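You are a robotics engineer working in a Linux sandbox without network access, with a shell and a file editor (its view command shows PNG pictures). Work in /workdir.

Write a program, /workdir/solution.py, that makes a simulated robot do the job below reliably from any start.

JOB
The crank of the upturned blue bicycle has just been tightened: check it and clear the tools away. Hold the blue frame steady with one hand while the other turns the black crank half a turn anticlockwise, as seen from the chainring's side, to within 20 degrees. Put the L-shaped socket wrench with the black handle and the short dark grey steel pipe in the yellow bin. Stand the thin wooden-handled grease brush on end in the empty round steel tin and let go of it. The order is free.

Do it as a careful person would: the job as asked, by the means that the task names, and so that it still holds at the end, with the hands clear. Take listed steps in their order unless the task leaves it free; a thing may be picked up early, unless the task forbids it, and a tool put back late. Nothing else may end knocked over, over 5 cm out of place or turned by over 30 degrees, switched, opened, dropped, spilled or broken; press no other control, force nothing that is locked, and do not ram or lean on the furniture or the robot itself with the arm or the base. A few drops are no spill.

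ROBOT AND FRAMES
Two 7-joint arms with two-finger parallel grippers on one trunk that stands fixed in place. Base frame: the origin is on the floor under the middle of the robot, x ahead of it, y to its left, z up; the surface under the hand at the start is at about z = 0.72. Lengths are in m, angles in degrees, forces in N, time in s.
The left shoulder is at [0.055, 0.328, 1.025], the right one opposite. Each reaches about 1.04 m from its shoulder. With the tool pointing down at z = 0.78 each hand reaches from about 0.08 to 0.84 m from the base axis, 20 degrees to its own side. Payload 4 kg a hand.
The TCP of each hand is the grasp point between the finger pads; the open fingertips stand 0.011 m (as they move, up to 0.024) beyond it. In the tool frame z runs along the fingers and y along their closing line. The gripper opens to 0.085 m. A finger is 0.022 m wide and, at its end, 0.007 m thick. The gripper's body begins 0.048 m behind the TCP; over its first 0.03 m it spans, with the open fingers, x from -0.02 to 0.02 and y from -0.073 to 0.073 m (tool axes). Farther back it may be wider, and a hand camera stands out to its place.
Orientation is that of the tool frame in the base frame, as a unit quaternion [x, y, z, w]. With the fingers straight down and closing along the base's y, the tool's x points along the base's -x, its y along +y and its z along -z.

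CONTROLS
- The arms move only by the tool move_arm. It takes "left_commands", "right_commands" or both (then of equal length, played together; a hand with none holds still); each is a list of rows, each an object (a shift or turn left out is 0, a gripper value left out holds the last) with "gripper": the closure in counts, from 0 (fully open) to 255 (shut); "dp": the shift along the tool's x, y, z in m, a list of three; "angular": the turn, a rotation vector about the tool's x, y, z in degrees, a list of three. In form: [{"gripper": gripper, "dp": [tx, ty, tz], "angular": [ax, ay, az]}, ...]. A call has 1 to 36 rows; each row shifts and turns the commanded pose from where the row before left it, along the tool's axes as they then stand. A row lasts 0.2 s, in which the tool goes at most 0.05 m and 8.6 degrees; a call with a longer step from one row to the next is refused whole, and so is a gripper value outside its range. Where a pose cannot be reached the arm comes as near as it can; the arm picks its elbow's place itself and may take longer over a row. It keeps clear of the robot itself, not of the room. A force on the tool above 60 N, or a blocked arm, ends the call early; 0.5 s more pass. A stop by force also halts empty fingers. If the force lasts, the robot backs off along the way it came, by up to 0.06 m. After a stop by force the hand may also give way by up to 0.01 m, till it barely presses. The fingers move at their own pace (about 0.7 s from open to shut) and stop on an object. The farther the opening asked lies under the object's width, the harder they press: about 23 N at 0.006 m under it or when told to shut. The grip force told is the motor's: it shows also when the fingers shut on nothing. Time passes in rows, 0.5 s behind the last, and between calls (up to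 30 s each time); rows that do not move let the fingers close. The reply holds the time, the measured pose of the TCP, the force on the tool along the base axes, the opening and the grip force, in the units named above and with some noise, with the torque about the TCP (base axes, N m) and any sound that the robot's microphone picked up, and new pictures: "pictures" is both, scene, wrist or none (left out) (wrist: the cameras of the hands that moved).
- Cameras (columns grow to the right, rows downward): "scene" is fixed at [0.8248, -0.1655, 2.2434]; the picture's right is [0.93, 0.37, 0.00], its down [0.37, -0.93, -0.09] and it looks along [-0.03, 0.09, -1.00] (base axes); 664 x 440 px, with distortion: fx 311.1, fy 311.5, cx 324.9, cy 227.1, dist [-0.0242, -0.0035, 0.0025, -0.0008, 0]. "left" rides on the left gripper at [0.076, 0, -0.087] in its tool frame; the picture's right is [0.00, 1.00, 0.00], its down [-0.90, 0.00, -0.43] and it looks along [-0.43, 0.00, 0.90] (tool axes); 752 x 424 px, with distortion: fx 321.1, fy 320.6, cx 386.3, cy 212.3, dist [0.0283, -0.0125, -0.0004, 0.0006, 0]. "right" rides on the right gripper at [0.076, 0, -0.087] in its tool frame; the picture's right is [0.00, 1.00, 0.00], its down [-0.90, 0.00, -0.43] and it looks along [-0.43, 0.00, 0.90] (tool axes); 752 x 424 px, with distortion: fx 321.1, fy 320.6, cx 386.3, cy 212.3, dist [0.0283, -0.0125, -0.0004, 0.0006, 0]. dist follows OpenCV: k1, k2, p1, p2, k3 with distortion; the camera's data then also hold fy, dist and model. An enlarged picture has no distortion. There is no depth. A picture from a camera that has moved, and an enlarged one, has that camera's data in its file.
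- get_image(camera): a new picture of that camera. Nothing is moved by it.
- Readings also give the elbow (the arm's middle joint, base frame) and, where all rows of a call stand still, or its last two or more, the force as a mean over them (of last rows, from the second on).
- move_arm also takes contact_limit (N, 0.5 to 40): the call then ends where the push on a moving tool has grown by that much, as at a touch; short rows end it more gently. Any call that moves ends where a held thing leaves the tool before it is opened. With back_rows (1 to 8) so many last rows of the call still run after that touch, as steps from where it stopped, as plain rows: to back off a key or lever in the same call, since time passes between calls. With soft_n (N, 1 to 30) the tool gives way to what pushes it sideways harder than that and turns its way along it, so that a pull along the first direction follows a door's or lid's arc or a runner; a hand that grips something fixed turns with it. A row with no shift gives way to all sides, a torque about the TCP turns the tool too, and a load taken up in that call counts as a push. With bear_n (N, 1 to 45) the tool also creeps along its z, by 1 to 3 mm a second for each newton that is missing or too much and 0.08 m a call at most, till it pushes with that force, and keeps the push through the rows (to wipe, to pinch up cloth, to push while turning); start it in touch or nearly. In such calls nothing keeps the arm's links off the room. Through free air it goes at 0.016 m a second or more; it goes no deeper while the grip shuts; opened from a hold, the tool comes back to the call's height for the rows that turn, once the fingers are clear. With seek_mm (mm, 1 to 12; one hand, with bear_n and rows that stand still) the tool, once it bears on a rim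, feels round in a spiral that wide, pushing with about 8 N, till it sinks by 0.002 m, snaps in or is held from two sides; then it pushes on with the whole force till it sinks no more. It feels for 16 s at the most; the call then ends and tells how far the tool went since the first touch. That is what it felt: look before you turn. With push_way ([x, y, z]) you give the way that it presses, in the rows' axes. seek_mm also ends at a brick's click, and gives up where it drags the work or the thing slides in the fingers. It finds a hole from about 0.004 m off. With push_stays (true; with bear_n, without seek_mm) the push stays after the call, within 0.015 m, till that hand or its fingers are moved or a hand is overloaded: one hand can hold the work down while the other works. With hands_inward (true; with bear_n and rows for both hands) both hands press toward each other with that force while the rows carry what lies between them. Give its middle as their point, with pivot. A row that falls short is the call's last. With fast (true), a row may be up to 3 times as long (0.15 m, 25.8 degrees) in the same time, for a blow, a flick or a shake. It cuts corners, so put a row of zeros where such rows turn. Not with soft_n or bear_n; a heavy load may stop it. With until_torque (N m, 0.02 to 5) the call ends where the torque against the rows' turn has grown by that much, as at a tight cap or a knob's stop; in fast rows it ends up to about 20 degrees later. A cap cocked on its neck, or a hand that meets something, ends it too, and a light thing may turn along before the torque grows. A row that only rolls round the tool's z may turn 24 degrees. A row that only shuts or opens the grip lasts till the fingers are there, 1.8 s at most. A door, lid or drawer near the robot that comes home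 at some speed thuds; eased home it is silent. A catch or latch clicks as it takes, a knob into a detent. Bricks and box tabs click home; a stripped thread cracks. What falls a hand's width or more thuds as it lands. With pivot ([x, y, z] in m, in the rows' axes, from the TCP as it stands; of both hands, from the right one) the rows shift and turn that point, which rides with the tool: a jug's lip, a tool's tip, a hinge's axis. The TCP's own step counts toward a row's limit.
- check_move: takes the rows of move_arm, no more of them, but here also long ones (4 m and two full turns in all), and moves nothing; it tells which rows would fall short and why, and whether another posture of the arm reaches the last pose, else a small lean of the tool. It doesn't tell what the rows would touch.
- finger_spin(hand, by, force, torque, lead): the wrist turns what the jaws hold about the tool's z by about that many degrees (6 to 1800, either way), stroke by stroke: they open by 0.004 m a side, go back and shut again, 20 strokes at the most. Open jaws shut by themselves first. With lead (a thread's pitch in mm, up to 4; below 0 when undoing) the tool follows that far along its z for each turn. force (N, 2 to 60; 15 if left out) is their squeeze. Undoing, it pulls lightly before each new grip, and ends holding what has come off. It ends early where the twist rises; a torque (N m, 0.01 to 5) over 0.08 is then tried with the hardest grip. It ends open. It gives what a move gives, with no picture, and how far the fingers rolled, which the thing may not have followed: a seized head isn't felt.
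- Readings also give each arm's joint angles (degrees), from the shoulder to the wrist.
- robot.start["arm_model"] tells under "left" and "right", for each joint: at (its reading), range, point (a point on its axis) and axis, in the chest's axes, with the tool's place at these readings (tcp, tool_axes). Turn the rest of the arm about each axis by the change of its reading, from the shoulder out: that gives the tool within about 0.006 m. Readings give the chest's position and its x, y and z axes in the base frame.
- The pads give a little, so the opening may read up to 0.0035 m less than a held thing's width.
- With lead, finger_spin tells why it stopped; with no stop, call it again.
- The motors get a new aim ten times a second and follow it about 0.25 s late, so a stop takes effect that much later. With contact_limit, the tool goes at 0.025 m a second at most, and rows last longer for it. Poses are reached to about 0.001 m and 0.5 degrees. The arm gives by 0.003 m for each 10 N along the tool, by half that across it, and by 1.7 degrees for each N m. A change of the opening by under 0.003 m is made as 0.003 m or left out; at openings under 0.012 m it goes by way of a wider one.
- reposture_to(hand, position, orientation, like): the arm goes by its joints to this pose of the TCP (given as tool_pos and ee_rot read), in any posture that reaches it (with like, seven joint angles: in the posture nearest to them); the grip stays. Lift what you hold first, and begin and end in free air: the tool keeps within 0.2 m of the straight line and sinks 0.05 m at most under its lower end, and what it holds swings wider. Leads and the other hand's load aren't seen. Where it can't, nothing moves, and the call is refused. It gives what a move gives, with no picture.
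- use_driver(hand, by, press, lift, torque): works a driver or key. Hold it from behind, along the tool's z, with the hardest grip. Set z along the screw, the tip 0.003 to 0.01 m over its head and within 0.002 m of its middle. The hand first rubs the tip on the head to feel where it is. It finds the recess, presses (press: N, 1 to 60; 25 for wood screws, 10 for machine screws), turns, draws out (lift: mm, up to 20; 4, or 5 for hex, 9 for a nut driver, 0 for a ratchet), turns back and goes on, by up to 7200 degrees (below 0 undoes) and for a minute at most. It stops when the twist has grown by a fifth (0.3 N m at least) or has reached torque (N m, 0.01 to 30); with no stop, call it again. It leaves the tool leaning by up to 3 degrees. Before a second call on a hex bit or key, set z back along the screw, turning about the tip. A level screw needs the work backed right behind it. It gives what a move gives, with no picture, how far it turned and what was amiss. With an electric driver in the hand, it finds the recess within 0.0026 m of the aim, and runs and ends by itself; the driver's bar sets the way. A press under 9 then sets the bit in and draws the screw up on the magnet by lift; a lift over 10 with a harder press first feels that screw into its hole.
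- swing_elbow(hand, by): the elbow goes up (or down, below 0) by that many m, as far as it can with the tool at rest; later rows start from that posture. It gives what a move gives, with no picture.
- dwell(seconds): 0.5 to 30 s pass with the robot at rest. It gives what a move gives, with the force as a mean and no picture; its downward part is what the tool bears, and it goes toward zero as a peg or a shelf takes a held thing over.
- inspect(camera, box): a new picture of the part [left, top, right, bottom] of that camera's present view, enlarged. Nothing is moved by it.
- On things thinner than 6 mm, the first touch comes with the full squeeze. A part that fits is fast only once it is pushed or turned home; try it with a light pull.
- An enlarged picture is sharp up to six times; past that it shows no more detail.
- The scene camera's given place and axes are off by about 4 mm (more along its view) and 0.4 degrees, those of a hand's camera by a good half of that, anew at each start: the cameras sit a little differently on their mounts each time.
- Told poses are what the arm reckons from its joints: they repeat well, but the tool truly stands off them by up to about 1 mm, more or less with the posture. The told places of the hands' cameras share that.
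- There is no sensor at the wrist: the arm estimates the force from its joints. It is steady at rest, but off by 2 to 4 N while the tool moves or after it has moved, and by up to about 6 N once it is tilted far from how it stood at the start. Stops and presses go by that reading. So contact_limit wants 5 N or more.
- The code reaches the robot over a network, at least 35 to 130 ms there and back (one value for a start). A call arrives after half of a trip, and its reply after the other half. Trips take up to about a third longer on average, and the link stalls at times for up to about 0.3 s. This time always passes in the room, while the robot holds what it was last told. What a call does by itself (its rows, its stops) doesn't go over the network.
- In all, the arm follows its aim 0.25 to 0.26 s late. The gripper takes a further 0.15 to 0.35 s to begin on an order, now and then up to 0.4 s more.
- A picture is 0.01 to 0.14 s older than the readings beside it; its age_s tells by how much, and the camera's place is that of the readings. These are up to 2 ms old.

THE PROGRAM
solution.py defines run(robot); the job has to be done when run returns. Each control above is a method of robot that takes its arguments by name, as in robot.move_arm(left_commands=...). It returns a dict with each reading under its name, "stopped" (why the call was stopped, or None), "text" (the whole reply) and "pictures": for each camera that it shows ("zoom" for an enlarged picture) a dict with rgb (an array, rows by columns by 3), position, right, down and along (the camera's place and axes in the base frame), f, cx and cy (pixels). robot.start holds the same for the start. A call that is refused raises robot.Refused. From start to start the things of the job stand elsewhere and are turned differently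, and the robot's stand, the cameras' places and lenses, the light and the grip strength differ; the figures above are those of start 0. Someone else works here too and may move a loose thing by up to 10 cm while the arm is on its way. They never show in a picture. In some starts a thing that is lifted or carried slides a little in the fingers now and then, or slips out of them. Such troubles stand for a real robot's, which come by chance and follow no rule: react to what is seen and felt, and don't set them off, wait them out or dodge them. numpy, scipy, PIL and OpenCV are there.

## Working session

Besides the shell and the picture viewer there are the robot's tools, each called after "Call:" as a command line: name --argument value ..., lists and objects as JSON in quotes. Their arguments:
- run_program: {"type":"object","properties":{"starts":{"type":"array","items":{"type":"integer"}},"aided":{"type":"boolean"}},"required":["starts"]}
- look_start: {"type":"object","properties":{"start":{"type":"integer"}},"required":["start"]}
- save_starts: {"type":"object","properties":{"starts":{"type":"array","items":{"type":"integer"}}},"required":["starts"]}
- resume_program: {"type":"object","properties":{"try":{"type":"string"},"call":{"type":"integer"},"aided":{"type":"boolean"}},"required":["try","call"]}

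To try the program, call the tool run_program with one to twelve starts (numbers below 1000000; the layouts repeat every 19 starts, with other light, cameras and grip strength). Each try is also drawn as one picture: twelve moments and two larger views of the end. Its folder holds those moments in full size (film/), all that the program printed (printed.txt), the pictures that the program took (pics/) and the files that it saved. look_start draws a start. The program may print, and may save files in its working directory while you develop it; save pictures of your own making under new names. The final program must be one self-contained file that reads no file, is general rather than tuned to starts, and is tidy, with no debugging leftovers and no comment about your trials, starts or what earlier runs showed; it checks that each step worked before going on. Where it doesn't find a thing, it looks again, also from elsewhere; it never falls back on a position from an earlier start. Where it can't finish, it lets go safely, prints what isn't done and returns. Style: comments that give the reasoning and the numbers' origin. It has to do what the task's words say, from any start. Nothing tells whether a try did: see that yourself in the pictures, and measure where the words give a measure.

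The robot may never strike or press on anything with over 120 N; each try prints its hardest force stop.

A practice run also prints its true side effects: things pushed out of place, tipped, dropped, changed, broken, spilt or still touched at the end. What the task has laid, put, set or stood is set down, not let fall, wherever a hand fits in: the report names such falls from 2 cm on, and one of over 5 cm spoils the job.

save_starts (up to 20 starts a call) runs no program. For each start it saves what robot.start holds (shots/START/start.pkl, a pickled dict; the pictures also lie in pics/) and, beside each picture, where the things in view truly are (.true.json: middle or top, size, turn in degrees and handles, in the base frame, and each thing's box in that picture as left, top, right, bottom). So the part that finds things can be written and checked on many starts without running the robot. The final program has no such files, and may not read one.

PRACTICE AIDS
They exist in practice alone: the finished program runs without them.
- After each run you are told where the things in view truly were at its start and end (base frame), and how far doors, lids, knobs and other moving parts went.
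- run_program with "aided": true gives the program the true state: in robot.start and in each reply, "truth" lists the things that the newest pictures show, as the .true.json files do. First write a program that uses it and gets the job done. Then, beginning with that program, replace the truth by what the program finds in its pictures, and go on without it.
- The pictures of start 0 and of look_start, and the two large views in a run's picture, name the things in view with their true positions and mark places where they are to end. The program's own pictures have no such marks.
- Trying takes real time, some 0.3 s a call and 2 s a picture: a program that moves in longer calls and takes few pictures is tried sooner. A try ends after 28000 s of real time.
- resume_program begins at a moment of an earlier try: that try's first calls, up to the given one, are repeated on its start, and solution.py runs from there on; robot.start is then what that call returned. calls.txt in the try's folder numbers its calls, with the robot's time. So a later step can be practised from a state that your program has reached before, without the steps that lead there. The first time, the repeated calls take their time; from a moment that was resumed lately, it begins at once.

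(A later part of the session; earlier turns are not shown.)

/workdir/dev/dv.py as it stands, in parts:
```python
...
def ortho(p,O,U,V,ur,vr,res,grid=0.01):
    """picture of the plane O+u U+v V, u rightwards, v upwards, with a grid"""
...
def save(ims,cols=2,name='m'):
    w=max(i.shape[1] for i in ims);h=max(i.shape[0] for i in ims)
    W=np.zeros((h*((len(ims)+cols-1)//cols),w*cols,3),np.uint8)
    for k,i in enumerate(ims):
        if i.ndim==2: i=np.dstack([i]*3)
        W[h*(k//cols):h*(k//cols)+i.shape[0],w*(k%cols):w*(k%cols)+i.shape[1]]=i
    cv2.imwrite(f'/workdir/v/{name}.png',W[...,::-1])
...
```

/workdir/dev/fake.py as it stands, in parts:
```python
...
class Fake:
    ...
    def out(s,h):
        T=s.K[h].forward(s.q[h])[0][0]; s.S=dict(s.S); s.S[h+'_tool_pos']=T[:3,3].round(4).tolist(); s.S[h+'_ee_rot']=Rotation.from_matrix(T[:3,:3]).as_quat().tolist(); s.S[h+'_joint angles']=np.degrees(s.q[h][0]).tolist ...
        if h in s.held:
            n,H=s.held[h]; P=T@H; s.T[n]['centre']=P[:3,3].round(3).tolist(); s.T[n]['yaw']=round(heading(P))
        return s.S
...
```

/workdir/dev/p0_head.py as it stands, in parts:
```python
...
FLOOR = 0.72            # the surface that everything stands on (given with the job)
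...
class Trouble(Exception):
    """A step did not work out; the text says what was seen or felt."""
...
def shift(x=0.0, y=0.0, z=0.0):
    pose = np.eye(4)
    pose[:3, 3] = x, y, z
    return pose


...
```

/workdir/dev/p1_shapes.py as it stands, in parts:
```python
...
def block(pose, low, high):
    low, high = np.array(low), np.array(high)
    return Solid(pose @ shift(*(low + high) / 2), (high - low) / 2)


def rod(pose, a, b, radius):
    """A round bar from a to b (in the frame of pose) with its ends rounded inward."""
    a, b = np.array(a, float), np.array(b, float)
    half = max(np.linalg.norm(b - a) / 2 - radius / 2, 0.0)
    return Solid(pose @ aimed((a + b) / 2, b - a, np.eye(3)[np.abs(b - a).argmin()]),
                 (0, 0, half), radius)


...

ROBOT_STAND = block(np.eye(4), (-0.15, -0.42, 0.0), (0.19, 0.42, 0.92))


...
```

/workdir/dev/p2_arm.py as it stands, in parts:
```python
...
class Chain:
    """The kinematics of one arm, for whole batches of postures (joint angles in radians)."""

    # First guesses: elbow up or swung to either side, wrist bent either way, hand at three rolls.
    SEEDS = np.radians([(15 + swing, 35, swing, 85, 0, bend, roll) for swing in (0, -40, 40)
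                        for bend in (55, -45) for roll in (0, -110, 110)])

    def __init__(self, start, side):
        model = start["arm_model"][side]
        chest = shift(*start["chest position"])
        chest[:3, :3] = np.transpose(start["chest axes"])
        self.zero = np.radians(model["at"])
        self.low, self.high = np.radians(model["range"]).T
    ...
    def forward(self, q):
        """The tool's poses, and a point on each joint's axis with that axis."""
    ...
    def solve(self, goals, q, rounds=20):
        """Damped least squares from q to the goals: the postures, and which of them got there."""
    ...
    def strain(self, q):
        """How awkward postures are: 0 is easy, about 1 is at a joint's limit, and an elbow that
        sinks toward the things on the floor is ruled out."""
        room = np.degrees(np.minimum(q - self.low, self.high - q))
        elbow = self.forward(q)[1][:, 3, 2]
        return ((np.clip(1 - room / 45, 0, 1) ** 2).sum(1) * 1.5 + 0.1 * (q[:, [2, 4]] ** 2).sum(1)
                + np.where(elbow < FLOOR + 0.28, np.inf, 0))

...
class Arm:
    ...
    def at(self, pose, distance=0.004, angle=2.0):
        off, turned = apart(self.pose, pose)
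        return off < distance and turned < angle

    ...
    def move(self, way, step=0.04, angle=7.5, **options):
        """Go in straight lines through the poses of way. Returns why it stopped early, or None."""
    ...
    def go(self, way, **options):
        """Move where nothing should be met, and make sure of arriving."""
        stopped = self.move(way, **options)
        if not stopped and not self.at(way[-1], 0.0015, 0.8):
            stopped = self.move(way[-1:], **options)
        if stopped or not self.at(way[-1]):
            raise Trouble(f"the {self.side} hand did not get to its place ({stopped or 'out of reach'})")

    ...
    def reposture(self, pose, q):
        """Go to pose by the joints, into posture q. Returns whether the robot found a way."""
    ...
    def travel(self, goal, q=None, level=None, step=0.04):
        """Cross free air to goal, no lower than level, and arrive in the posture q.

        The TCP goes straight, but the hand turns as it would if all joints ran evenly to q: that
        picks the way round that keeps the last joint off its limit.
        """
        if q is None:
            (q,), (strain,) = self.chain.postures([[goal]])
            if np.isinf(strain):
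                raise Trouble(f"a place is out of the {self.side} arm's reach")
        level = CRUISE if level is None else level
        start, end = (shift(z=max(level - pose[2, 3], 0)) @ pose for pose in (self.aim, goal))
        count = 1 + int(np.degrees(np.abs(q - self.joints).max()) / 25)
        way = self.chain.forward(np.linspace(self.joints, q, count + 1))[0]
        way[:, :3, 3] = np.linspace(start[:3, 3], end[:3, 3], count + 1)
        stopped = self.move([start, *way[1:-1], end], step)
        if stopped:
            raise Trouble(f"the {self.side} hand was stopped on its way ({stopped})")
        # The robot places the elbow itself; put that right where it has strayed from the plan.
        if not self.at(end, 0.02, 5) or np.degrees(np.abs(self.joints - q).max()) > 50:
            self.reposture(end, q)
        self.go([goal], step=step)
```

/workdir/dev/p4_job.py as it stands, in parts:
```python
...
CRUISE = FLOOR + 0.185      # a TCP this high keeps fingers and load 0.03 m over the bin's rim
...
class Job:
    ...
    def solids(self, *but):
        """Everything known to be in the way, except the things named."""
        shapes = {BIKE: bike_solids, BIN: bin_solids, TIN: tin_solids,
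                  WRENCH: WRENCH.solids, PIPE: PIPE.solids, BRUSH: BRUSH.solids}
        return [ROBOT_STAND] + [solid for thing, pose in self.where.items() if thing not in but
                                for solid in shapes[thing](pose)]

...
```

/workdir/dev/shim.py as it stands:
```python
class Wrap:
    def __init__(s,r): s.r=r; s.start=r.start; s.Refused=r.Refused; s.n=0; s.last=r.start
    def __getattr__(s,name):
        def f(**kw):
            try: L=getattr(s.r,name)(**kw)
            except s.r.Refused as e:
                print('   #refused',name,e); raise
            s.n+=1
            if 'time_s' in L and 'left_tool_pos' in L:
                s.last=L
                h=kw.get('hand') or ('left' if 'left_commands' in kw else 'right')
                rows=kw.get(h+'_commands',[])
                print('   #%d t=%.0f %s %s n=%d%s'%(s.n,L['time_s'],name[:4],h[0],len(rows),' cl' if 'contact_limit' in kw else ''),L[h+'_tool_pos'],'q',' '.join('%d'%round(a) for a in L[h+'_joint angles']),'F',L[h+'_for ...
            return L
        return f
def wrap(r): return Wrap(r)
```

```bash
cd /workdir; awk '/=== start 0/,/=== cpu/' /tmp/f.txt | grep -v 'crank\|steel\|socket\|grease' | cut -c1-100 | sed 's/F \[.*\] o/o/' | head -80; grep  'short\|=== start' /tmp/f.txt | uniq -c | paste -s | sed 's/  */ /g'; awk '/=== start 6/,/=== cpu/' /tmp/f.txt | tail -8
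```

```text
=== start 0
   #1 t=0 repo l n=0 [0.3736, 0.3355, 1.1295] q 4 0 5 91 0 89 1 o 0.0853 
   #2 t=0 repo r n=0 [0.3736, -0.3347, 1.1293] q 4 0 5 91 0 89 1 o 0.0853 
   #4 t=0 move l n=1 [0.3736, 0.3355, 1.1295] q 4 0 5 91 0 89 1 o 0.0851 
   !! short
   #5 t=0 move l n=22 [0.698, 0.2981, 1.1221] q 65 65 93 126 -166 49 165 o 0.0851 
   #6 t=0 repo l n=0 [0.6979, 0.2995, 1.1274] q 4 28 -13 123 -28 -66 78 o 0.0851 
   #7 t=0 move l n=1 [0.6979, 0.2995, 1.1274] q 4 28 -13 123 -28 -66 78 o 0.0851 
   #8 t=0 move l n=4 [0.8456, 0.3256, 1.1274] q 0 40 -10 96 -24 -50 82 o 0.0851 
   #9 t=0 move l n=2 cl [0.9146, 0.3377, 1.1274] q 0 46 -9 81 -24 -42 84 o 0.0851 
   #10 t=0 move l n=1 [0.9146, 0.3377, 1.1274] q 0 46 -9 81 -24 -42 84 o 0.05 
   #11 t=0 move r n=1 [0.3736, -0.3347, 1.1293] q 4 0 5 91 0 89 1 o 0.0499 
   !! short
   #12 t=0 move r n=21 [0.7485, -0.0562, 1.3293] q 80 56 95 84 -166 1 46 o 0.0499 
   #13 t=0 repo r n=0 [0.7485, -0.0563, 1.3295] q 27 29 -19 82 -58 -59 -4 o 0.0499
   #14 t=0 move r n=1 [0.7485, -0.0563, 1.3295] q 27 29 -19 82 -58 -59 -4 o 0.0499
   #15 t=0 move r n=4 [0.8568, -0.023, 1.3228] q 27 45 -18 56 -60 -51 7 o 0.0499 
   #16 t=0 move r n=2 cl [0.906, -0.0285, 1.3295] q 26 51 -18 41 -64 -45 16 o 0.04
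   #17 t=0 move r n=1 [0.906, -0.0285, 1.3295] q 26 51 -18 41 -64 -45 16 o 0.018 
   #18 t=1 move r n=9 [0.8987, 0.0131, 1.3758] q 29 51 -11 39 -56 -38 38 o 0.018 
   #20 t=1 move r n=9 [0.8881, 0.0731, 1.3909] q 32 51 -3 38 -49 -28 58 o 0.018 
   #22 t=1 move r n=9 [0.8779, 0.1311, 1.3695] q 35 51 6 38 -42 -17 77 o 0.018 
   #24 t=1 move r n=9 [0.8714, 0.1678, 1.3191] q 38 52 15 38 -32 -5 91 o 0.018 
   #26 t=1 move r n=9 [0.8709, 0.1706, 1.2564] q 40 52 19 39 -17 4 105 o 0.018 
   #28 t=1 move r n=3 [0.8722, 0.1635, 1.2365] q 40 52 21 40 -12 7 111 o 0.018 
   #30 t=1 move r n=1 [0.8722, 0.1635, 1.2365] q 40 52 21 40 -12 7 111 o 0.0499 
   #31 t=1 move r n=4 [0.7737, 0.1461, 1.2365] q 51 38 26 69 -13 -6 112 o 0.0499 
   #32 t=1 move l n=1 [0.9146, 0.3377, 1.1274] q 0 46 -9 81 -24 -42 84 o 0.0851 
   #33 t=1 move l n=6 [0.6979, 0.2995, 1.1274] q 4 28 -13 123 -28 -66 78 o 0.0851 
   #34 t=1 move l n=18 [0.33, 0.55, 1.14] q 15 6 61 86 -5 91 47 o 0.0851 
   #35 t=1 repo l n=0 [0.33, 0.55, 1.14] q -40 5 0 84 0 91 39 o 0.0851 
   #36 t=1 move l n=1 [0.33, 0.55, 1.14] q -40 5 0 84 0 91 39 o 0.0851 
   #38 t=3 move r n=1 [0.7737, 0.1461, 1.2365] q 51 38 26 69 -13 -6 112 o 0.0332 
   #39 t=3 move r n=21 [0.7144, -0.1491, 0.905] q 45 54 57 69 -43 58 21 o 0.0332 
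   #40 t=3 repo r n=0 [0.7144, -0.1491, 0.905] q 23 45 6 68 7 50 -10 o 0.0332 
   #41 t=3 move r n=1 [0.7144, -0.1491, 0.905] q 23 45 6 68 7 50 -10 o 0.0332 
   #43 t=3 move r n=3 [0.7326, -0.1527, 0.7926] q 22 55 7 70 7 38 -11 o 0.0332 
   #45 t=3 move r n=2 cl [0.7474, -0.1556, 0.7502] q 21 60 7 67 7 36 -11 o 0.0332 
   #46 t=3 move r n=1 [0.7474, -0.1556, 0.7502] q 21 60 7 67 7 36 -11 o 0.021 
   #47 t=3 move r n=4 [0.7474, -0.1556, 0.7902] q 21 57 6 66 7 40 -10 o 0.021 
   #49 t=3 move r n=28 [0.378, 0.4008, 0.905] q 58 65 -25 31 18 66 46 o 0.021 
   #50 t=3 move r n=1 [0.378, 0.4008, 0.905] q 58 65 -25 31 18 66 46 o 0.021 
   #52 t=3 move r n=4 cl [0.378, 0.4008, 0.7552] q 57 73 -23 41 20 48 45 o 0.021 
  left above plan -0.002977245835324882
   #54 t=3 move r n=1 [0.378, 0.4008, 0.7552] q 57 73 -23 41 20 48 45 o 0.0281 
   #55 t=3 move r n=8 [0.378, 0.4008, 0.905] q 58 65 -25 31 18 66 46 o 0.0281 
   #58 t=4 move r n=1 [0.378, 0.4008, 0.905] q 58 65 -25 31 18 66 46 o 0.0369 
   #59 t=4 move r n=19 [0.7643, -0.1979, 0.905] q 6 51 -7 57 1 55 13 o 0.0369 
   #60 t=4 move r n=1 [0.7643, -0.1979, 0.905] q 6 51 -7 57 1 55 13 o 0.0369 
   #62 t=4 move r n=3 [0.7799, -0.1913, 0.7896] q 6 60 -6 59 1 44 14 o 0.0369 
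   #64 t=4 move r n=2 cl [0.7927, -0.1858, 0.7468] q 7 66 -6 55 1 42 14 o 0.0369 
   #65 t=4 move r n=1 [0.7927, -0.1858, 0.7468] q 7 66 -6 55 1 42 14 o 0.025 
   #66 t=4 move r n=4 [0.7927, -0.1858, 0.7868] q 7 62 -6 54 1 46 13 o 0.025 
   #68 t=5 move r n=28 [0.3891, 0.4099, 0.905] q 60 59 -20 47 25 48 39 o 0.025 
   #69 t=5 move r n=1 [0.3891, 0.4099, 0.905] q 60 59 -20 47 25 48 39 o 0.025 
   #71 t=5 move r n=4 cl [0.3891, 0.4099, 0.7456] q 61 69 -15 54 28 30 34 o 0.025 
  left above plan -0.0029637000442892525
   #73 t=5 move r n=1 [0.3891, 0.4099, 0.7456] q 61 69 -15 54 28 30 34 o 0.0322 
   #74 t=5 move r n=8 [0.3891, 0.4099, 0.905] q 60 59 -20 47 25 48 39 o 0.0322 
   #77 t=5 move r n=1 [0.3891, 0.4099, 0.905] q 60 59 -20 47 25 48 39 o 0.0251 
   #78 t=5 move r n=16 [0.5318, -0.1324, 0.905] q -21 46 -46 90 1 53 85 o 0.0251 
   #79 t=5 move r n=1 [0.5318, -0.1324, 0.905] q -21 46 -46 90 1 53 85 o 0.0251 
   #81 t=5 move r n=4 [0.5271, -0.1054, 0.7866] q -16 56 -41 95 5 37 86 o 0.0251 
   #83 t=5 move r n=2 cl [0.5231, -0.0832, 0.7476] q -12 60 -39 95 6 32 85 o 0.025
   #84 t=5 move r n=1 [0.5231, -0.0832, 0.7476] q -12 60 -39 95 6 32 85 o 0.013 
   #85 t=5 move r n=4 [0.5231, -0.0832, 0.7876] q -13 56 -41 95 5 36 84 o 0.013 
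   #87 t=5 move r n=36 [0.4107, -0.371, 1.0] q -38 28 -4 97 -32 88 -34 o 0.013 
   #88 t=5 move r n=1 [0.4058, -0.3836, 1.0] q -40 28 -2 98 -33 89 -38 o 0.013 
   #89 t=5 move r n=2 [0.4058, -0.3836, 0.9647] q -40 31 -2 100 -33 84 -35 o 0.013
   #91 t=5 move r n=5 cl [0.4047, -0.3636, 0.8547] q -38 42 -3 107 -36 68 -26 o 0.
   #93 t=5 move r n=1 [0.4047, -0.3636, 0.8547] q -38 42 -3 107 -36 68 -26 o 0.020
   #94 t=5 move r n=1 [0.4047, -0.3636, 0.8547] q -38 42 -3 107 -36 68 -26 o 0.049
   #95 t=5 move r n=4 [0.4078, -0.422, 0.9093] q -42 39 -1 98 -31 81 -30 o 0.0499 
   #97 t=5 move r n=3 [0.4078, -0.422, 1.0093] q -42 31 -1 92 -31 94 -38 o 0.0499 
   #98 t=5 move r n=17 [0.33, -0.55, 1.14] q -49 5 -11 84 1 91 38 o 0.0499 
   #99 t=5 move r n=1 [0.33, -0.55, 1.14] q -49 5 -11 84 1 91 38 o 0.0499 
=== cpu 5.0
 1 === start 0	 2 !! short	 1 === start 1	 2 !! short	 1 === start 2	 3 !! short	 1 === start 3	 3 !! short	 1 === start 4	 2 !! short	 1 === start 5	 2 !! short	 1 === start 6	 2 !! short	 1 === start 7	 2 !! short	 1 === start 8	 2 !! short	 1 === start 9	 2 !! short	 1 === start 10	 3 !! short	 1 === start 11	 2 !! short	 1 === start 12	 2 !! short	 1 === start 13	 2 !! short	 1 === start 14	 2 !! short	 1 === start 15	 2 !! short	 1 === start 16	 2 !! short	 1 === start 17	 2 !! short	 1 === start 18	 2 !! short
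  File "/workdir/solution.py", line 804, in run
    job.stand_brush()
    ~~~~~~~~~~~~~~~^^
  File "/workdir/solution.py", line 782, in stand_brush
    arm, grasp, posture = self.plan_take(BRUSH, self.arms, self.place_in_tin)
    ^^^^^^^^^^^^^^^^^^^
TypeError: cannot unpack non-iterable NoneType object
=== cpu 3.4
```

```bash
cd /workdir/dev; python3 -c "
from dv import *
ims=[]
for s in (5,11,2):
    d=pickle.load(open(f'../shots/{s}/start.pkl','rb'))
    ims.append(ortho(d['pictures']['scene'],[0,0,0.74],[0,-1,0],[1,0,0],(-0.75,0.75),(-0.2,1.1),0.0025,0.05))
save(ims,3)
"
```

```text
(no output)
```

View /workdir/v/m.png

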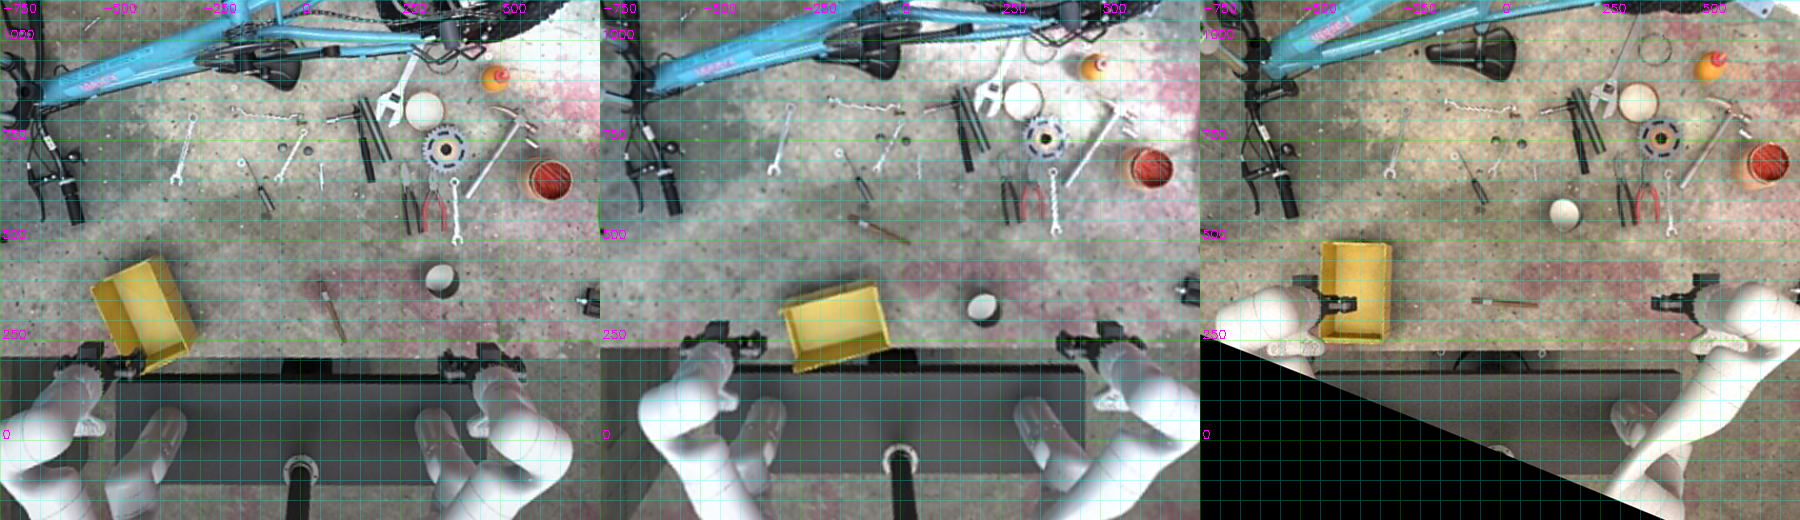

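```bash
cd /workdir; python3 - <<'E'
import re
def sub(f,a,b):
    s=open(f).read(); assert a in s,(f,a); open(f,'w').write(s.replace(a,b))
sub('dev/p1_shapes.py','''ROBOT_STAND = block(np.eye(4), (-0.15, -0.42, 0.0), (0.19, 0.42, 0.92))
''','''# The robot's own plate, the columns of its arms and its mast.
ROBOT_STAND = [block(np.eye(4), (-0.11, -0.47, 0.0), (0.175, 0.47, 0.745))] + [
    rod(np.eye(4), (x, y, 0.7), (x, y, top), 0.065)
    for x, y, top in ((0.06, 0.33, 1.1), (0.06, -0.33, 1.1), (-0.06, 0.0, 1.7))]
''')
sub('dev/p4_job.py','return [ROBOT_STAND] + [','return ROBOT_STAND + [')
sub('dev/p2_arm.py','''        return ((np.clip(1 - room / 45, 0, 1) ** 2).sum(1) * 1.5 + 0.1 * (q[:, [2, 4]] ** 2).sum(1)
                + np.where(elbow < FLOOR + 0.28, np.inf, 0))''','''        straight_wrist = np.clip(1 - np.degrees(np.abs(q[:, 5])) / 30, 0, 1)
        return (1.5 * (np.clip(1 - room / 45, 0, 1) ** 2).sum(1) + 1.5 * straight_wrist ** 2
                + 0.1 * (q[:, [2, 4]] ** 2).sum(1) + np.where(elbow < FLOOR + 0.28, np.inf, 0))''')
sub('dev/p2_arm.py','''        """How awkward postures are: 0 is easy, about 1 is at a joint's limit, and an elbow that
        sinks toward the things on the floor is ruled out."""''','''        """How awkward postures are: 0 is easy; about 1 is a joint at its limit or a straight wrist,
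        which cannot turn every way. An elbow that sinks toward the floor's things is ruled out."""''')
sub('dev/p2_arm.py','for swing in (0, -40, 40)','for swing in (0, -55, 55)')
s=open('dev/p2_arm.py').read()
i=s.index('        level = CRUISE if level is None')
s=s[:i]+'''        level = level or (CRUISE if self.held else CRUISE + 0.04)
        start, end = (shift(z=max(level - pose[2, 3], 0)) @ pose for pose in (self.aim, goal))
        if start[2, 3] > self.aim[2, 3] + 0.002:
            self.go([start], step=step)
        change = np.degrees(np.abs(q - self.joints).max())
        count = 1 + int(change / (25 if self.held else 60))
        postures = np.linspace(self.joints, q, count + 1)[1:]
        way = self.chain.forward(postures)[0]
        way[:, :3, 3] = np.linspace(start[:3, 3], end[:3, 3], count + 1)[1:]
        way[-1] = end
        postures = self.chain.solve(way, postures)[0]
        if self.held or change < 45:
            # Rows are smooth, but the robot places the elbow itself; where that has strayed far
            # from the plan, it is put right at the end.
            stopped = self.move(way, step)
            if stopped:
                raise Trouble(f"the {self.side} hand was stopped on its way ({stopped})")
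            if not self.at(end, 0.02, 5) or np.degrees(np.abs(self.joints - postures[-1]).max()) > 50:
                self.reposture(end, postures[-1])
        else:
            # Hops by the joints, short enough to stay near the straight line.
            for pose, posture in zip(way, postures):
                self.reposture(pose, posture)
        if not self.at(goal, 0.001, 0.5):
            self.go([goal], step=step)

'''
open('dev/p2_arm.py','w').write(s)
E
cat dev/p0_head.py dev/p1_shapes.py dev/p2_arm.py dev/truth_eyes.py dev/shim.py dev/p4_job.py > solution.py
OMP_NUM_THREADS=1 python3 dev/fake.py $(seq 0 18) > /tmp/f.txt; grep -v '^  ' /tmp/f.txt | paste -s | sed 's/=== start//g;s/=== cpu//g'; grep -c short /tmp/f.txt;  grep -c repo /tmp/f.txt
```

```text
 0	 4.7	 1	Traceback (most recent call last):	<run_path>.Trouble: the left hand did not get to its place (out of reach)	 2.5	 2	 4.6	 3	 3.6	 4	 4.1	 5	Traceback (most recent call last):	<run_path>.Trouble: the left hand did not get to its place (out of reach)	 2.6	 6	Traceback (most recent call last):	TypeError: cannot unpack non-iterable NoneType object	 3.5	 7	 4.3	 8	 9.9	 9	 4.5	 10	Traceback (most recent call last):	<run_path>.Trouble: the left hand did not get to its place (out of reach)	 2.1	 11	 4.1	 12	 3.5	 13	 4.0	 14	 3.9	 15	 4.7	 16	 3.8	 17	 4.5	 18	 4.2
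6
366
```

Call:
run_program --starts '[8]' --aided true

```text
start 8: the program crashed; ended at 219 s after 116 calls; force stops 0; side effects: none; picture: runs/006_start8/film.png
truly, at the start (base frame, m): bicycle frame middle [1.019, 0.06, 1.018], turned -90.0 degrees; crank middle [0.964, 0.011, 1.289], turned to -0.5 degrees (shut 0.0, open 360.0); socket wrench middle [0.803, -0.172, 0.73], turned -168.0 degrees; spares bin middle [0.536, 0.377, 0.782], turned -82.0 degrees; steel pipe middle [0.847, -0.234, 0.732], turned -157.0 degrees; grease brush middle [0.382, -0.243, 0.727], turned -83.0 degrees; open tin middle [0.454, -0.032, 0.757], turned 175.0 degrees
truly, at the end (base frame, m): bicycle frame middle [1.019, 0.06, 1.018], turned -90.0 degrees; crank middle [0.96, 0.033, 1.278], turned to 179.6 degrees (shut 0.0, open 360.0); socket wrench middle [0.534, 0.361, 0.734], turned 8.0 degrees; spares bin middle [0.536, 0.378, 0.782], turned -82.0 degrees; steel pipe middle [0.521, 0.431, 0.736], turned -172.0 degrees; grease brush middle [0.299, -0.23, 0.727], turned -101.0 degrees; open tin middle [0.454, -0.032, 0.757], turned 175.0 degrees; pliers handle middle [0.677, -0.314, 0.725], turned to 0.0 degrees (shut 0.0, open 28.0); black pliers middle [0.675, -0.325, 0.725], turned 10.0 degrees; pliers handle middle [0.668, -0.37, 0.726], turned to 0.0 degrees (shut 0.0, open 28.0); red pliers middle [0.673, -0.392, 0.726], turned 2.0 degrees; 13 mm spanner middle [0.641, -0.44, 0.723], turned -177.0 degrees; black bicycle middle [0.566, 0.826, 1.161], turned -90.0 degrees; screwdriver middle [0.708, 0.061, 0.728], turned -152.0 degrees; 10 mm spanner middle [0.78, -0.022, 0.723], turned 152.0 degrees
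truly, parts that move: crank turns from 0 (shut) to 360 (open) degrees: -0.5 at the start, -1.5 to 179.6 on the way, 179.6 at the end; lower fork legs slides from 0 (shut) to 35 (open) mm: 0.5 at the start, 0.3 to 0.5 on the way, 0.3 at the end; chain turns from -100 (shut) to 100 (open) degrees: 8.6 at the start, 8.6 to 8.8 on the way, 8.8 at the end; suspension fork turns from -70 (shut) to 70 (open) degrees: 0 at the start, 0 to 0 on the way, -0 at the end; chain turns from -100 (shut) to 100 (open) degrees: -4.7 at the start, -4.7 to -4.4 on the way, -4.4 at the end; chain turns from -100 (shut) to 100 (open) degrees: 0.4 at the start, 0.1 to 0.4 on the way, 0.1 at the end; chain turns from -100 (shut) to 100 (open) degrees: 3.7 at the start, 3.6 to 3.7 on the way, 3.6 at the end; chain turns from -100 (shut) to 100 (open) degrees: -7.3 at the start, -7.5 to -7.3 on the way, -7.5 at the end
9053] q 64 64 14 36 -7 46 -56 F [-0.6, -1.1, -2.7] o 0.0248 
   steel pipe [0.522, 0.409, 0.888] -172.0 24 [0.871, 0.906] in hand [-3.4  0.  19.4]
   #101 t=202 move r n=4 cl [0.5176, 0.4013, 0.7757] q 65 72 14 42 -8 33 -56 F [0.0, -0.3, -2.1] o 0.0248 stopped in row 4 (right hand): the force on the tool changed by as much as was asked; the commanded pose now lies on the row's line, as far along as the tool got
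  left above plan 0.026672959739001745
   steel pipe [0.523, 0.409, 0.759] -172.0 24 [0.741, 0.777] in hand [-2.1  0.5 19. ]
   #103 t=203 move r n=1 [0.5181, 0.4017, 0.777] q 65 72 14 42 -8 33 -57 F [-0.7, 0.1, 1.4] o 0.0317 
   #104 t=205 move r n=7 [0.5174, 0.4012, 0.9044] q 64 64 15 35 -7 47 -56 F [0.3, -1.5, -1.1] o 0.0317 
   steel pipe [0.521, 0.431, 0.736] -172.0 90 [0.724, 0.749] in hand [-66.2  41.7 152.1]
   #107 t=207 move r n=1 [0.5172, 0.401, 0.9054] q 64 64 15 35 -7 47 -57 F [-0.3, -1.1, -1.2] o 0.0248 
   #108 t=208 move r n=2 [0.517, 0.4018, 0.9455] q 64 63 15 30 -7 53 -57 F [0.0, 0.0, -0.1] o 0.0248 
   #109 t=211 repo r n=0 [0.4441, 0.1273, 0.9453] q 75 41 29 73 1 62 -93 F [-1.1, -0.9, -1.0] o 0.0248 
   #110 t=213 repo r n=0 [0.3696, -0.1473, 0.9454] q 76 30 40 100 7 71 -124 F [-0.3, -1.7, -1.6] o 0.0248 
   #111 t=214 move r n=2 [0.3701, -0.1475, 0.9051] q 75 34 38 103 5 65 -125 F [-0.1, -0.8, -1.2] o 0.0248 
   grease brush [0.382, -0.243, 0.727] -83.0 0 [0.719, 0.734] in hand [-6.500e+00  1.000e-01  2.023e+02]
   #113 t=216 move r n=4 [0.374, -0.175, 0.7862] q 69 47 34 111 1 45 -124 F [-0.1, -1.1, 1.1] o 0.0248 
   grease brush [0.332, -0.234, 0.727] -83.0 3 [0.719, 0.736] in hand [16.5 49.  78. ]
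   #115 t=218 move r n=2 cl [0.3764, -0.1972, 0.7477] q 66 51 33 114 0 37 -123 F [0.3, -1.4, -0.8] o 0.0248 
   #116 t=219 move r n=1 [0.3764, -0.197, 0.7478] q 66 51 33 114 0 37 -123 F [0.2, -1.5, -0.9] o 0.0 
Traceback (most recent call last):
  File "solution.py", line 821, in run
    job.stand_brush()
    ~~~~~~~~~~~~~~~^^
  File "solution.py", line 800, in stand_brush
    hold = self.take(BRUSH, arm, grasp, posture)
  File "solution.py", line 670, in take
    raise Trouble(f"the fingers met {arm.opening:.3f} m, which is not the {tool.name}")
<run_path>.Trouble: the fingers met 0.000 m, which is not the grease brush
```

```bash
cd /workdir; head -c 5500 runs/006_start8/printed.txt
```

```text
   #1 t=9 repo l n=0 [0.3733, 0.3358, 1.1297] q -15 0 -13 91 0 89 2 F [-0.2, -0.2, 0.6] o 0.0851 
   #2 t=17 repo r n=0 [0.3743, -0.3362, 1.1294] q -8 0 -6 91 0 89 1 F [-0.1, -0.6, 1.1] o 0.0851 
   #4 t=18 move l n=1 [0.3733, 0.3359, 1.1296] q -15 0 -13 91 0 89 2 F [-0.2, -1.6, 0.5] o 0.0851 
   #5 t=21 repo l n=0 [0.4981, 0.3076, 1.1289] q -17 -4 -7 105 -24 51 48 F [0.0, -2.9, -0.7] o 0.0851 
   #6 t=25 repo l n=0 [0.623, 0.278, 1.1275] q -42 8 -47 120 16 -9 23 F [0.3, 0.0, -1.5] o 0.0851 
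   #7 t=29 repo l n=0 [0.748, 0.249, 1.1271] q 12 32 -11 112 -35 -62 84 F [-0.3, -1.1, -1.6] o 0.0851 
   #8 t=30 move l n=4 [0.896, 0.2757, 1.128] q 8 45 -6 84 -32 -45 88 F [0.2, -1.3, -1.7] o 0.0851 
   #9 t=33 move l n=2 cl [0.9646, 0.2879, 1.1268] q 7 52 -4 67 -35 -35 92 F [-1.8, -1.5, -0.6] o 0.0851 
   #10 t=36 move l n=1 [0.9644, 0.2878, 1.1268] q 7 53 -4 67 -34 -36 92 F [-0.9, -1.8, -1.0] o 0.0508 
   #11 t=38 move r n=1 [0.3745, -0.3362, 1.1294] q -8 0 -6 91 0 89 1 F [-0.2, -1.0, 0.8] o 0.0502 
   #12 t=41 repo r n=0 [0.5158, -0.2598, 1.1967] q -43 -1 -26 98 -45 63 -3 F [0.0, -1.0, -0.7] o 0.0505 
   #13 t=47 repo r n=0 [0.6577, -0.1832, 1.2633] q -59 51 -93 111 12 -18 -111 F [1.0, -0.7, 0.3] o 0.0505 
   #14 t=51 repo r n=0 [0.7989, -0.1061, 1.3291] q -5 57 -87 78 -26 -79 -153 F [2.1, -2.4, -1.3] o 0.0502 
   #15 t=53 move r n=4 [0.9069, -0.0739, 1.3227] q 7 64 -82 49 -22 -62 -147 F [1.2, -2.0, -0.9] o 0.0502 
   #16 t=55 move r n=2 cl [0.9558, -0.0778, 1.328] q 13 67 -81 31 -23 -50 -142 F [1.9, -1.6, -0.5] o 0.0505 
   #17 t=56 move r n=1 cl [0.9562, -0.0787, 1.3306] q 13 67 -81 30 -23 -50 -142 F [1.1, -2.0, -0.8] o 0.0505 
   #18 t=58 move r n=1 [0.9566, -0.0793, 1.3298] q 13 67 -81 30 -23 -50 -142 F [0.0, -3.1, -0.5] o 0.0195 
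   #19 t=60 move r n=9 [0.9493, -0.0373, 1.3767] q 14 64 -72 28 -21 -40 -117 F [1.0, -3.5, -1.5] o 0.0195 
  crank 33.3 [1.01, 0.03, 1.283] F [0.2, -3.7, -1.3] [1.0, -3.5, -1.5] M [-0.15, 0.54, -0.04]
   #21 t=63 move r n=9 [0.9388, 0.0232, 1.3916] q 16 63 -62 26 -22 -29 -92 F [2.6, -3.6, -1.0] o 0.0195 
  crank 66.9 [1.01, 0.03, 1.283] F [0.4, -3.5, -0.4] [2.6, -3.6, -1.0] M [-0.26, 0.22, 0.3]
   #23 t=65 move r n=9 [0.9284, 0.0816, 1.3701] q 18 61 -50 26 -34 -18 -61 F [-0.9, -1.8, -0.7] o 0.0195 
  crank 100.7 [1.01, 0.03, 1.283] F [1.9, -2.5, -0.6] [-0.9, -1.8, -0.7] M [0.04, 0.41, 0.01]
   #25 t=68 move r n=9 [0.9222, 0.1184, 1.3191] q 22 58 -26 27 -75 -7 -10 F [-3.0, -3.7, -1.2] o 0.0195 
  crank 134.5 [1.01, 0.03, 1.283] F [-1.1, -2.8, -1.9] [-3.0, -3.7, -1.2] M [0.27, 0.45, 0.47]
   #27 t=70 move r n=9 [0.9215, 0.121, 1.2552] q 19 61 -44 29 -99 -16 62 F [2.6, 2.4, 0.8] o 0.0195 
  crank 168.4 [1.01, 0.03, 1.283] F [-4.9, -1.0, -2.8] [2.6, 2.4, 0.8] M [-0.1, 0.73, 0.21]
   #29 t=71 move r n=3 [0.9227, 0.114, 1.2359] q 18 61 -46 29 -100 -20 74 F [1.7, 1.7, 0.0] o 0.0195 
  crank 179.2 [1.01, 0.03, 1.283] F [-3.1, -1.7, -2.0] [1.7, 1.7, 0.0] M [-0.05, 0.68, 0.44]
   #31 t=73 move r n=1 [0.923, 0.1127, 1.237] q 18 61 -47 29 -100 -20 74 F [-0.3, -1.7, 0.0] o 0.0502 
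   #32 t=75 move r n=4 [0.8242, 0.0944, 1.2371] q 14 43 -37 64 -59 -20 15 F [-0.1, -0.8, -0.4] o 0.0502 
   #33 t=75 move r n=1 [0.8237, 0.0971, 1.2361] q 14 44 -37 64 -59 -20 15 F [-0.2, -1.0, 0.8] o 0.0502 
   #34 t=78 move l n=1 [0.9644, 0.2876, 1.1272] q 7 53 -4 67 -35 -36 92 F [0.9, -1.5, 0.2] o 0.0851 
   #35 t=79 move l n=6 [0.7476, 0.2494, 1.1277] q 13 32 -8 112 -34 -62 82 F [0.0, -2.3, -2.3] o 0.0851 
   #36 t=83 repo l n=0 [0.6084, 0.3498, 1.1311] q -13 2 -12 123 -14 -9 58 F [1.4, -1.4, -1.7] o 0.0851 
   #37 t=86 repo l n=0 [0.4693, 0.4502, 1.1357] q -24 -7 1 106 -14 49 58 F [0.6, -0.1, -1.0] o 0.0851 
   #38 t=89 repo l n=0 [0.33, 0.5501, 1.1404] q -38 5 2 84 0 91 40 F [0.0, -1.2, -1.8] o 0.0851 
   #40 t=93 move r n=1 [0.8236, 0.0971, 1.2363] q 14 44 -36 64 -59 -20 15 F [-0.7, -1.8, 0.7] o 0.0333 
   #41 t=96 repo r n=0 [0.7982, -0.0514, 1.0904] q -6 42 -28 70 -35 24 24 F [-0.2, -0.5, -0.1] o 0.0333 
   #42 t=100 repo r n=0 [0.7729, -0.1972, 0.9445] q 16 58 8 32 1 80 1 F [0.6, -0.2, -1.0] o 0.0333 
   #43 t=101 move r n=2 [0.7729, -0.1964, 0.906] q 16 59 8 38 1 74 0 F [-0.3, -2.9, 0.2] o 0.0333 
   socket wrench [0.803, -0.172, 0.73] -168.0 90 [0.72, 0.741] in hand [  4.5 -41.8 175.2]
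   #45 t=102 move r n=3 [0.7849, -0.2024, 0.7955] q 16 66 8 43 1 62 -1 F [1.4, -0.6, 0.6] o 0.0333 
   #46 t=104 move r n=1 [0.7829, -0.2025, 0.7898] q 16 66 8 44 1 61 -1 F [0.6, -1.2, -0.3] o 0.0333 
   socket wrench [0.803, -0.172, 0.73] -168.0 90 [0.72, 0.741] in hand [ 16.2 -33.7  59.3]
   #48 t=107 move r n=2 cl [0.7928, -0.2062, 0.7522] q 15 70 8 42 1 58 -1 F [0.4, -1.0, -0.1] o 0.0333 
   #49 t=108 move r n=1 [0.7928, -0.2065, 0.7509] q 15 70 8 42 1 58 -1 F [0.0, -1.8, 0.2] o 0.0205 
   #50 t=109 move r n=4 [0.7934, -0.2059, 0.7922] q 15 67 8 40 1 63 -1 F [-0.4, -1.2, -1.9] o 0.0205 
   socket wrench [0.803, -0.172, 0.771] -169.0 90 [0.761, 0.782] in hand [ 13.  -34.   19.2]
   #52 t=111 move r n=4 [0.7929, -0.2072, 0.9031] q 15 63 8 29 1 78 0 F [0.7, -1.0, -2.6] o 0.0205 
   #53 t=112 move r n=1 [0.7933, -0.2053, 0.9059] q 15 63 8 29 1 78 0 F [-0.4, -0.3, -3.1] o 0.0205 
   #54 t=116 move r n=18 [0.3427, 0.068, 0.905] q 67 29 7 97 12 50 -38 F [0.3, -1.5, -3.8] o 0.0205 
   #55 t=117 move r n=1 [0.3428, 0.0679, 0.9051] q 67 29 7 97 12 50 -38 F [-0.4, -1.3, -3.8] o 0.0205 
   #56 t=118 move r n=5 [0.344, 0.0678, 0.7812] q 68 42 8 103 13 32 -42 F [0.8, 0.3, -1.9] o 0.0205 
   #57 t=121 move r n=1 cl [0.3439, 0.06
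```

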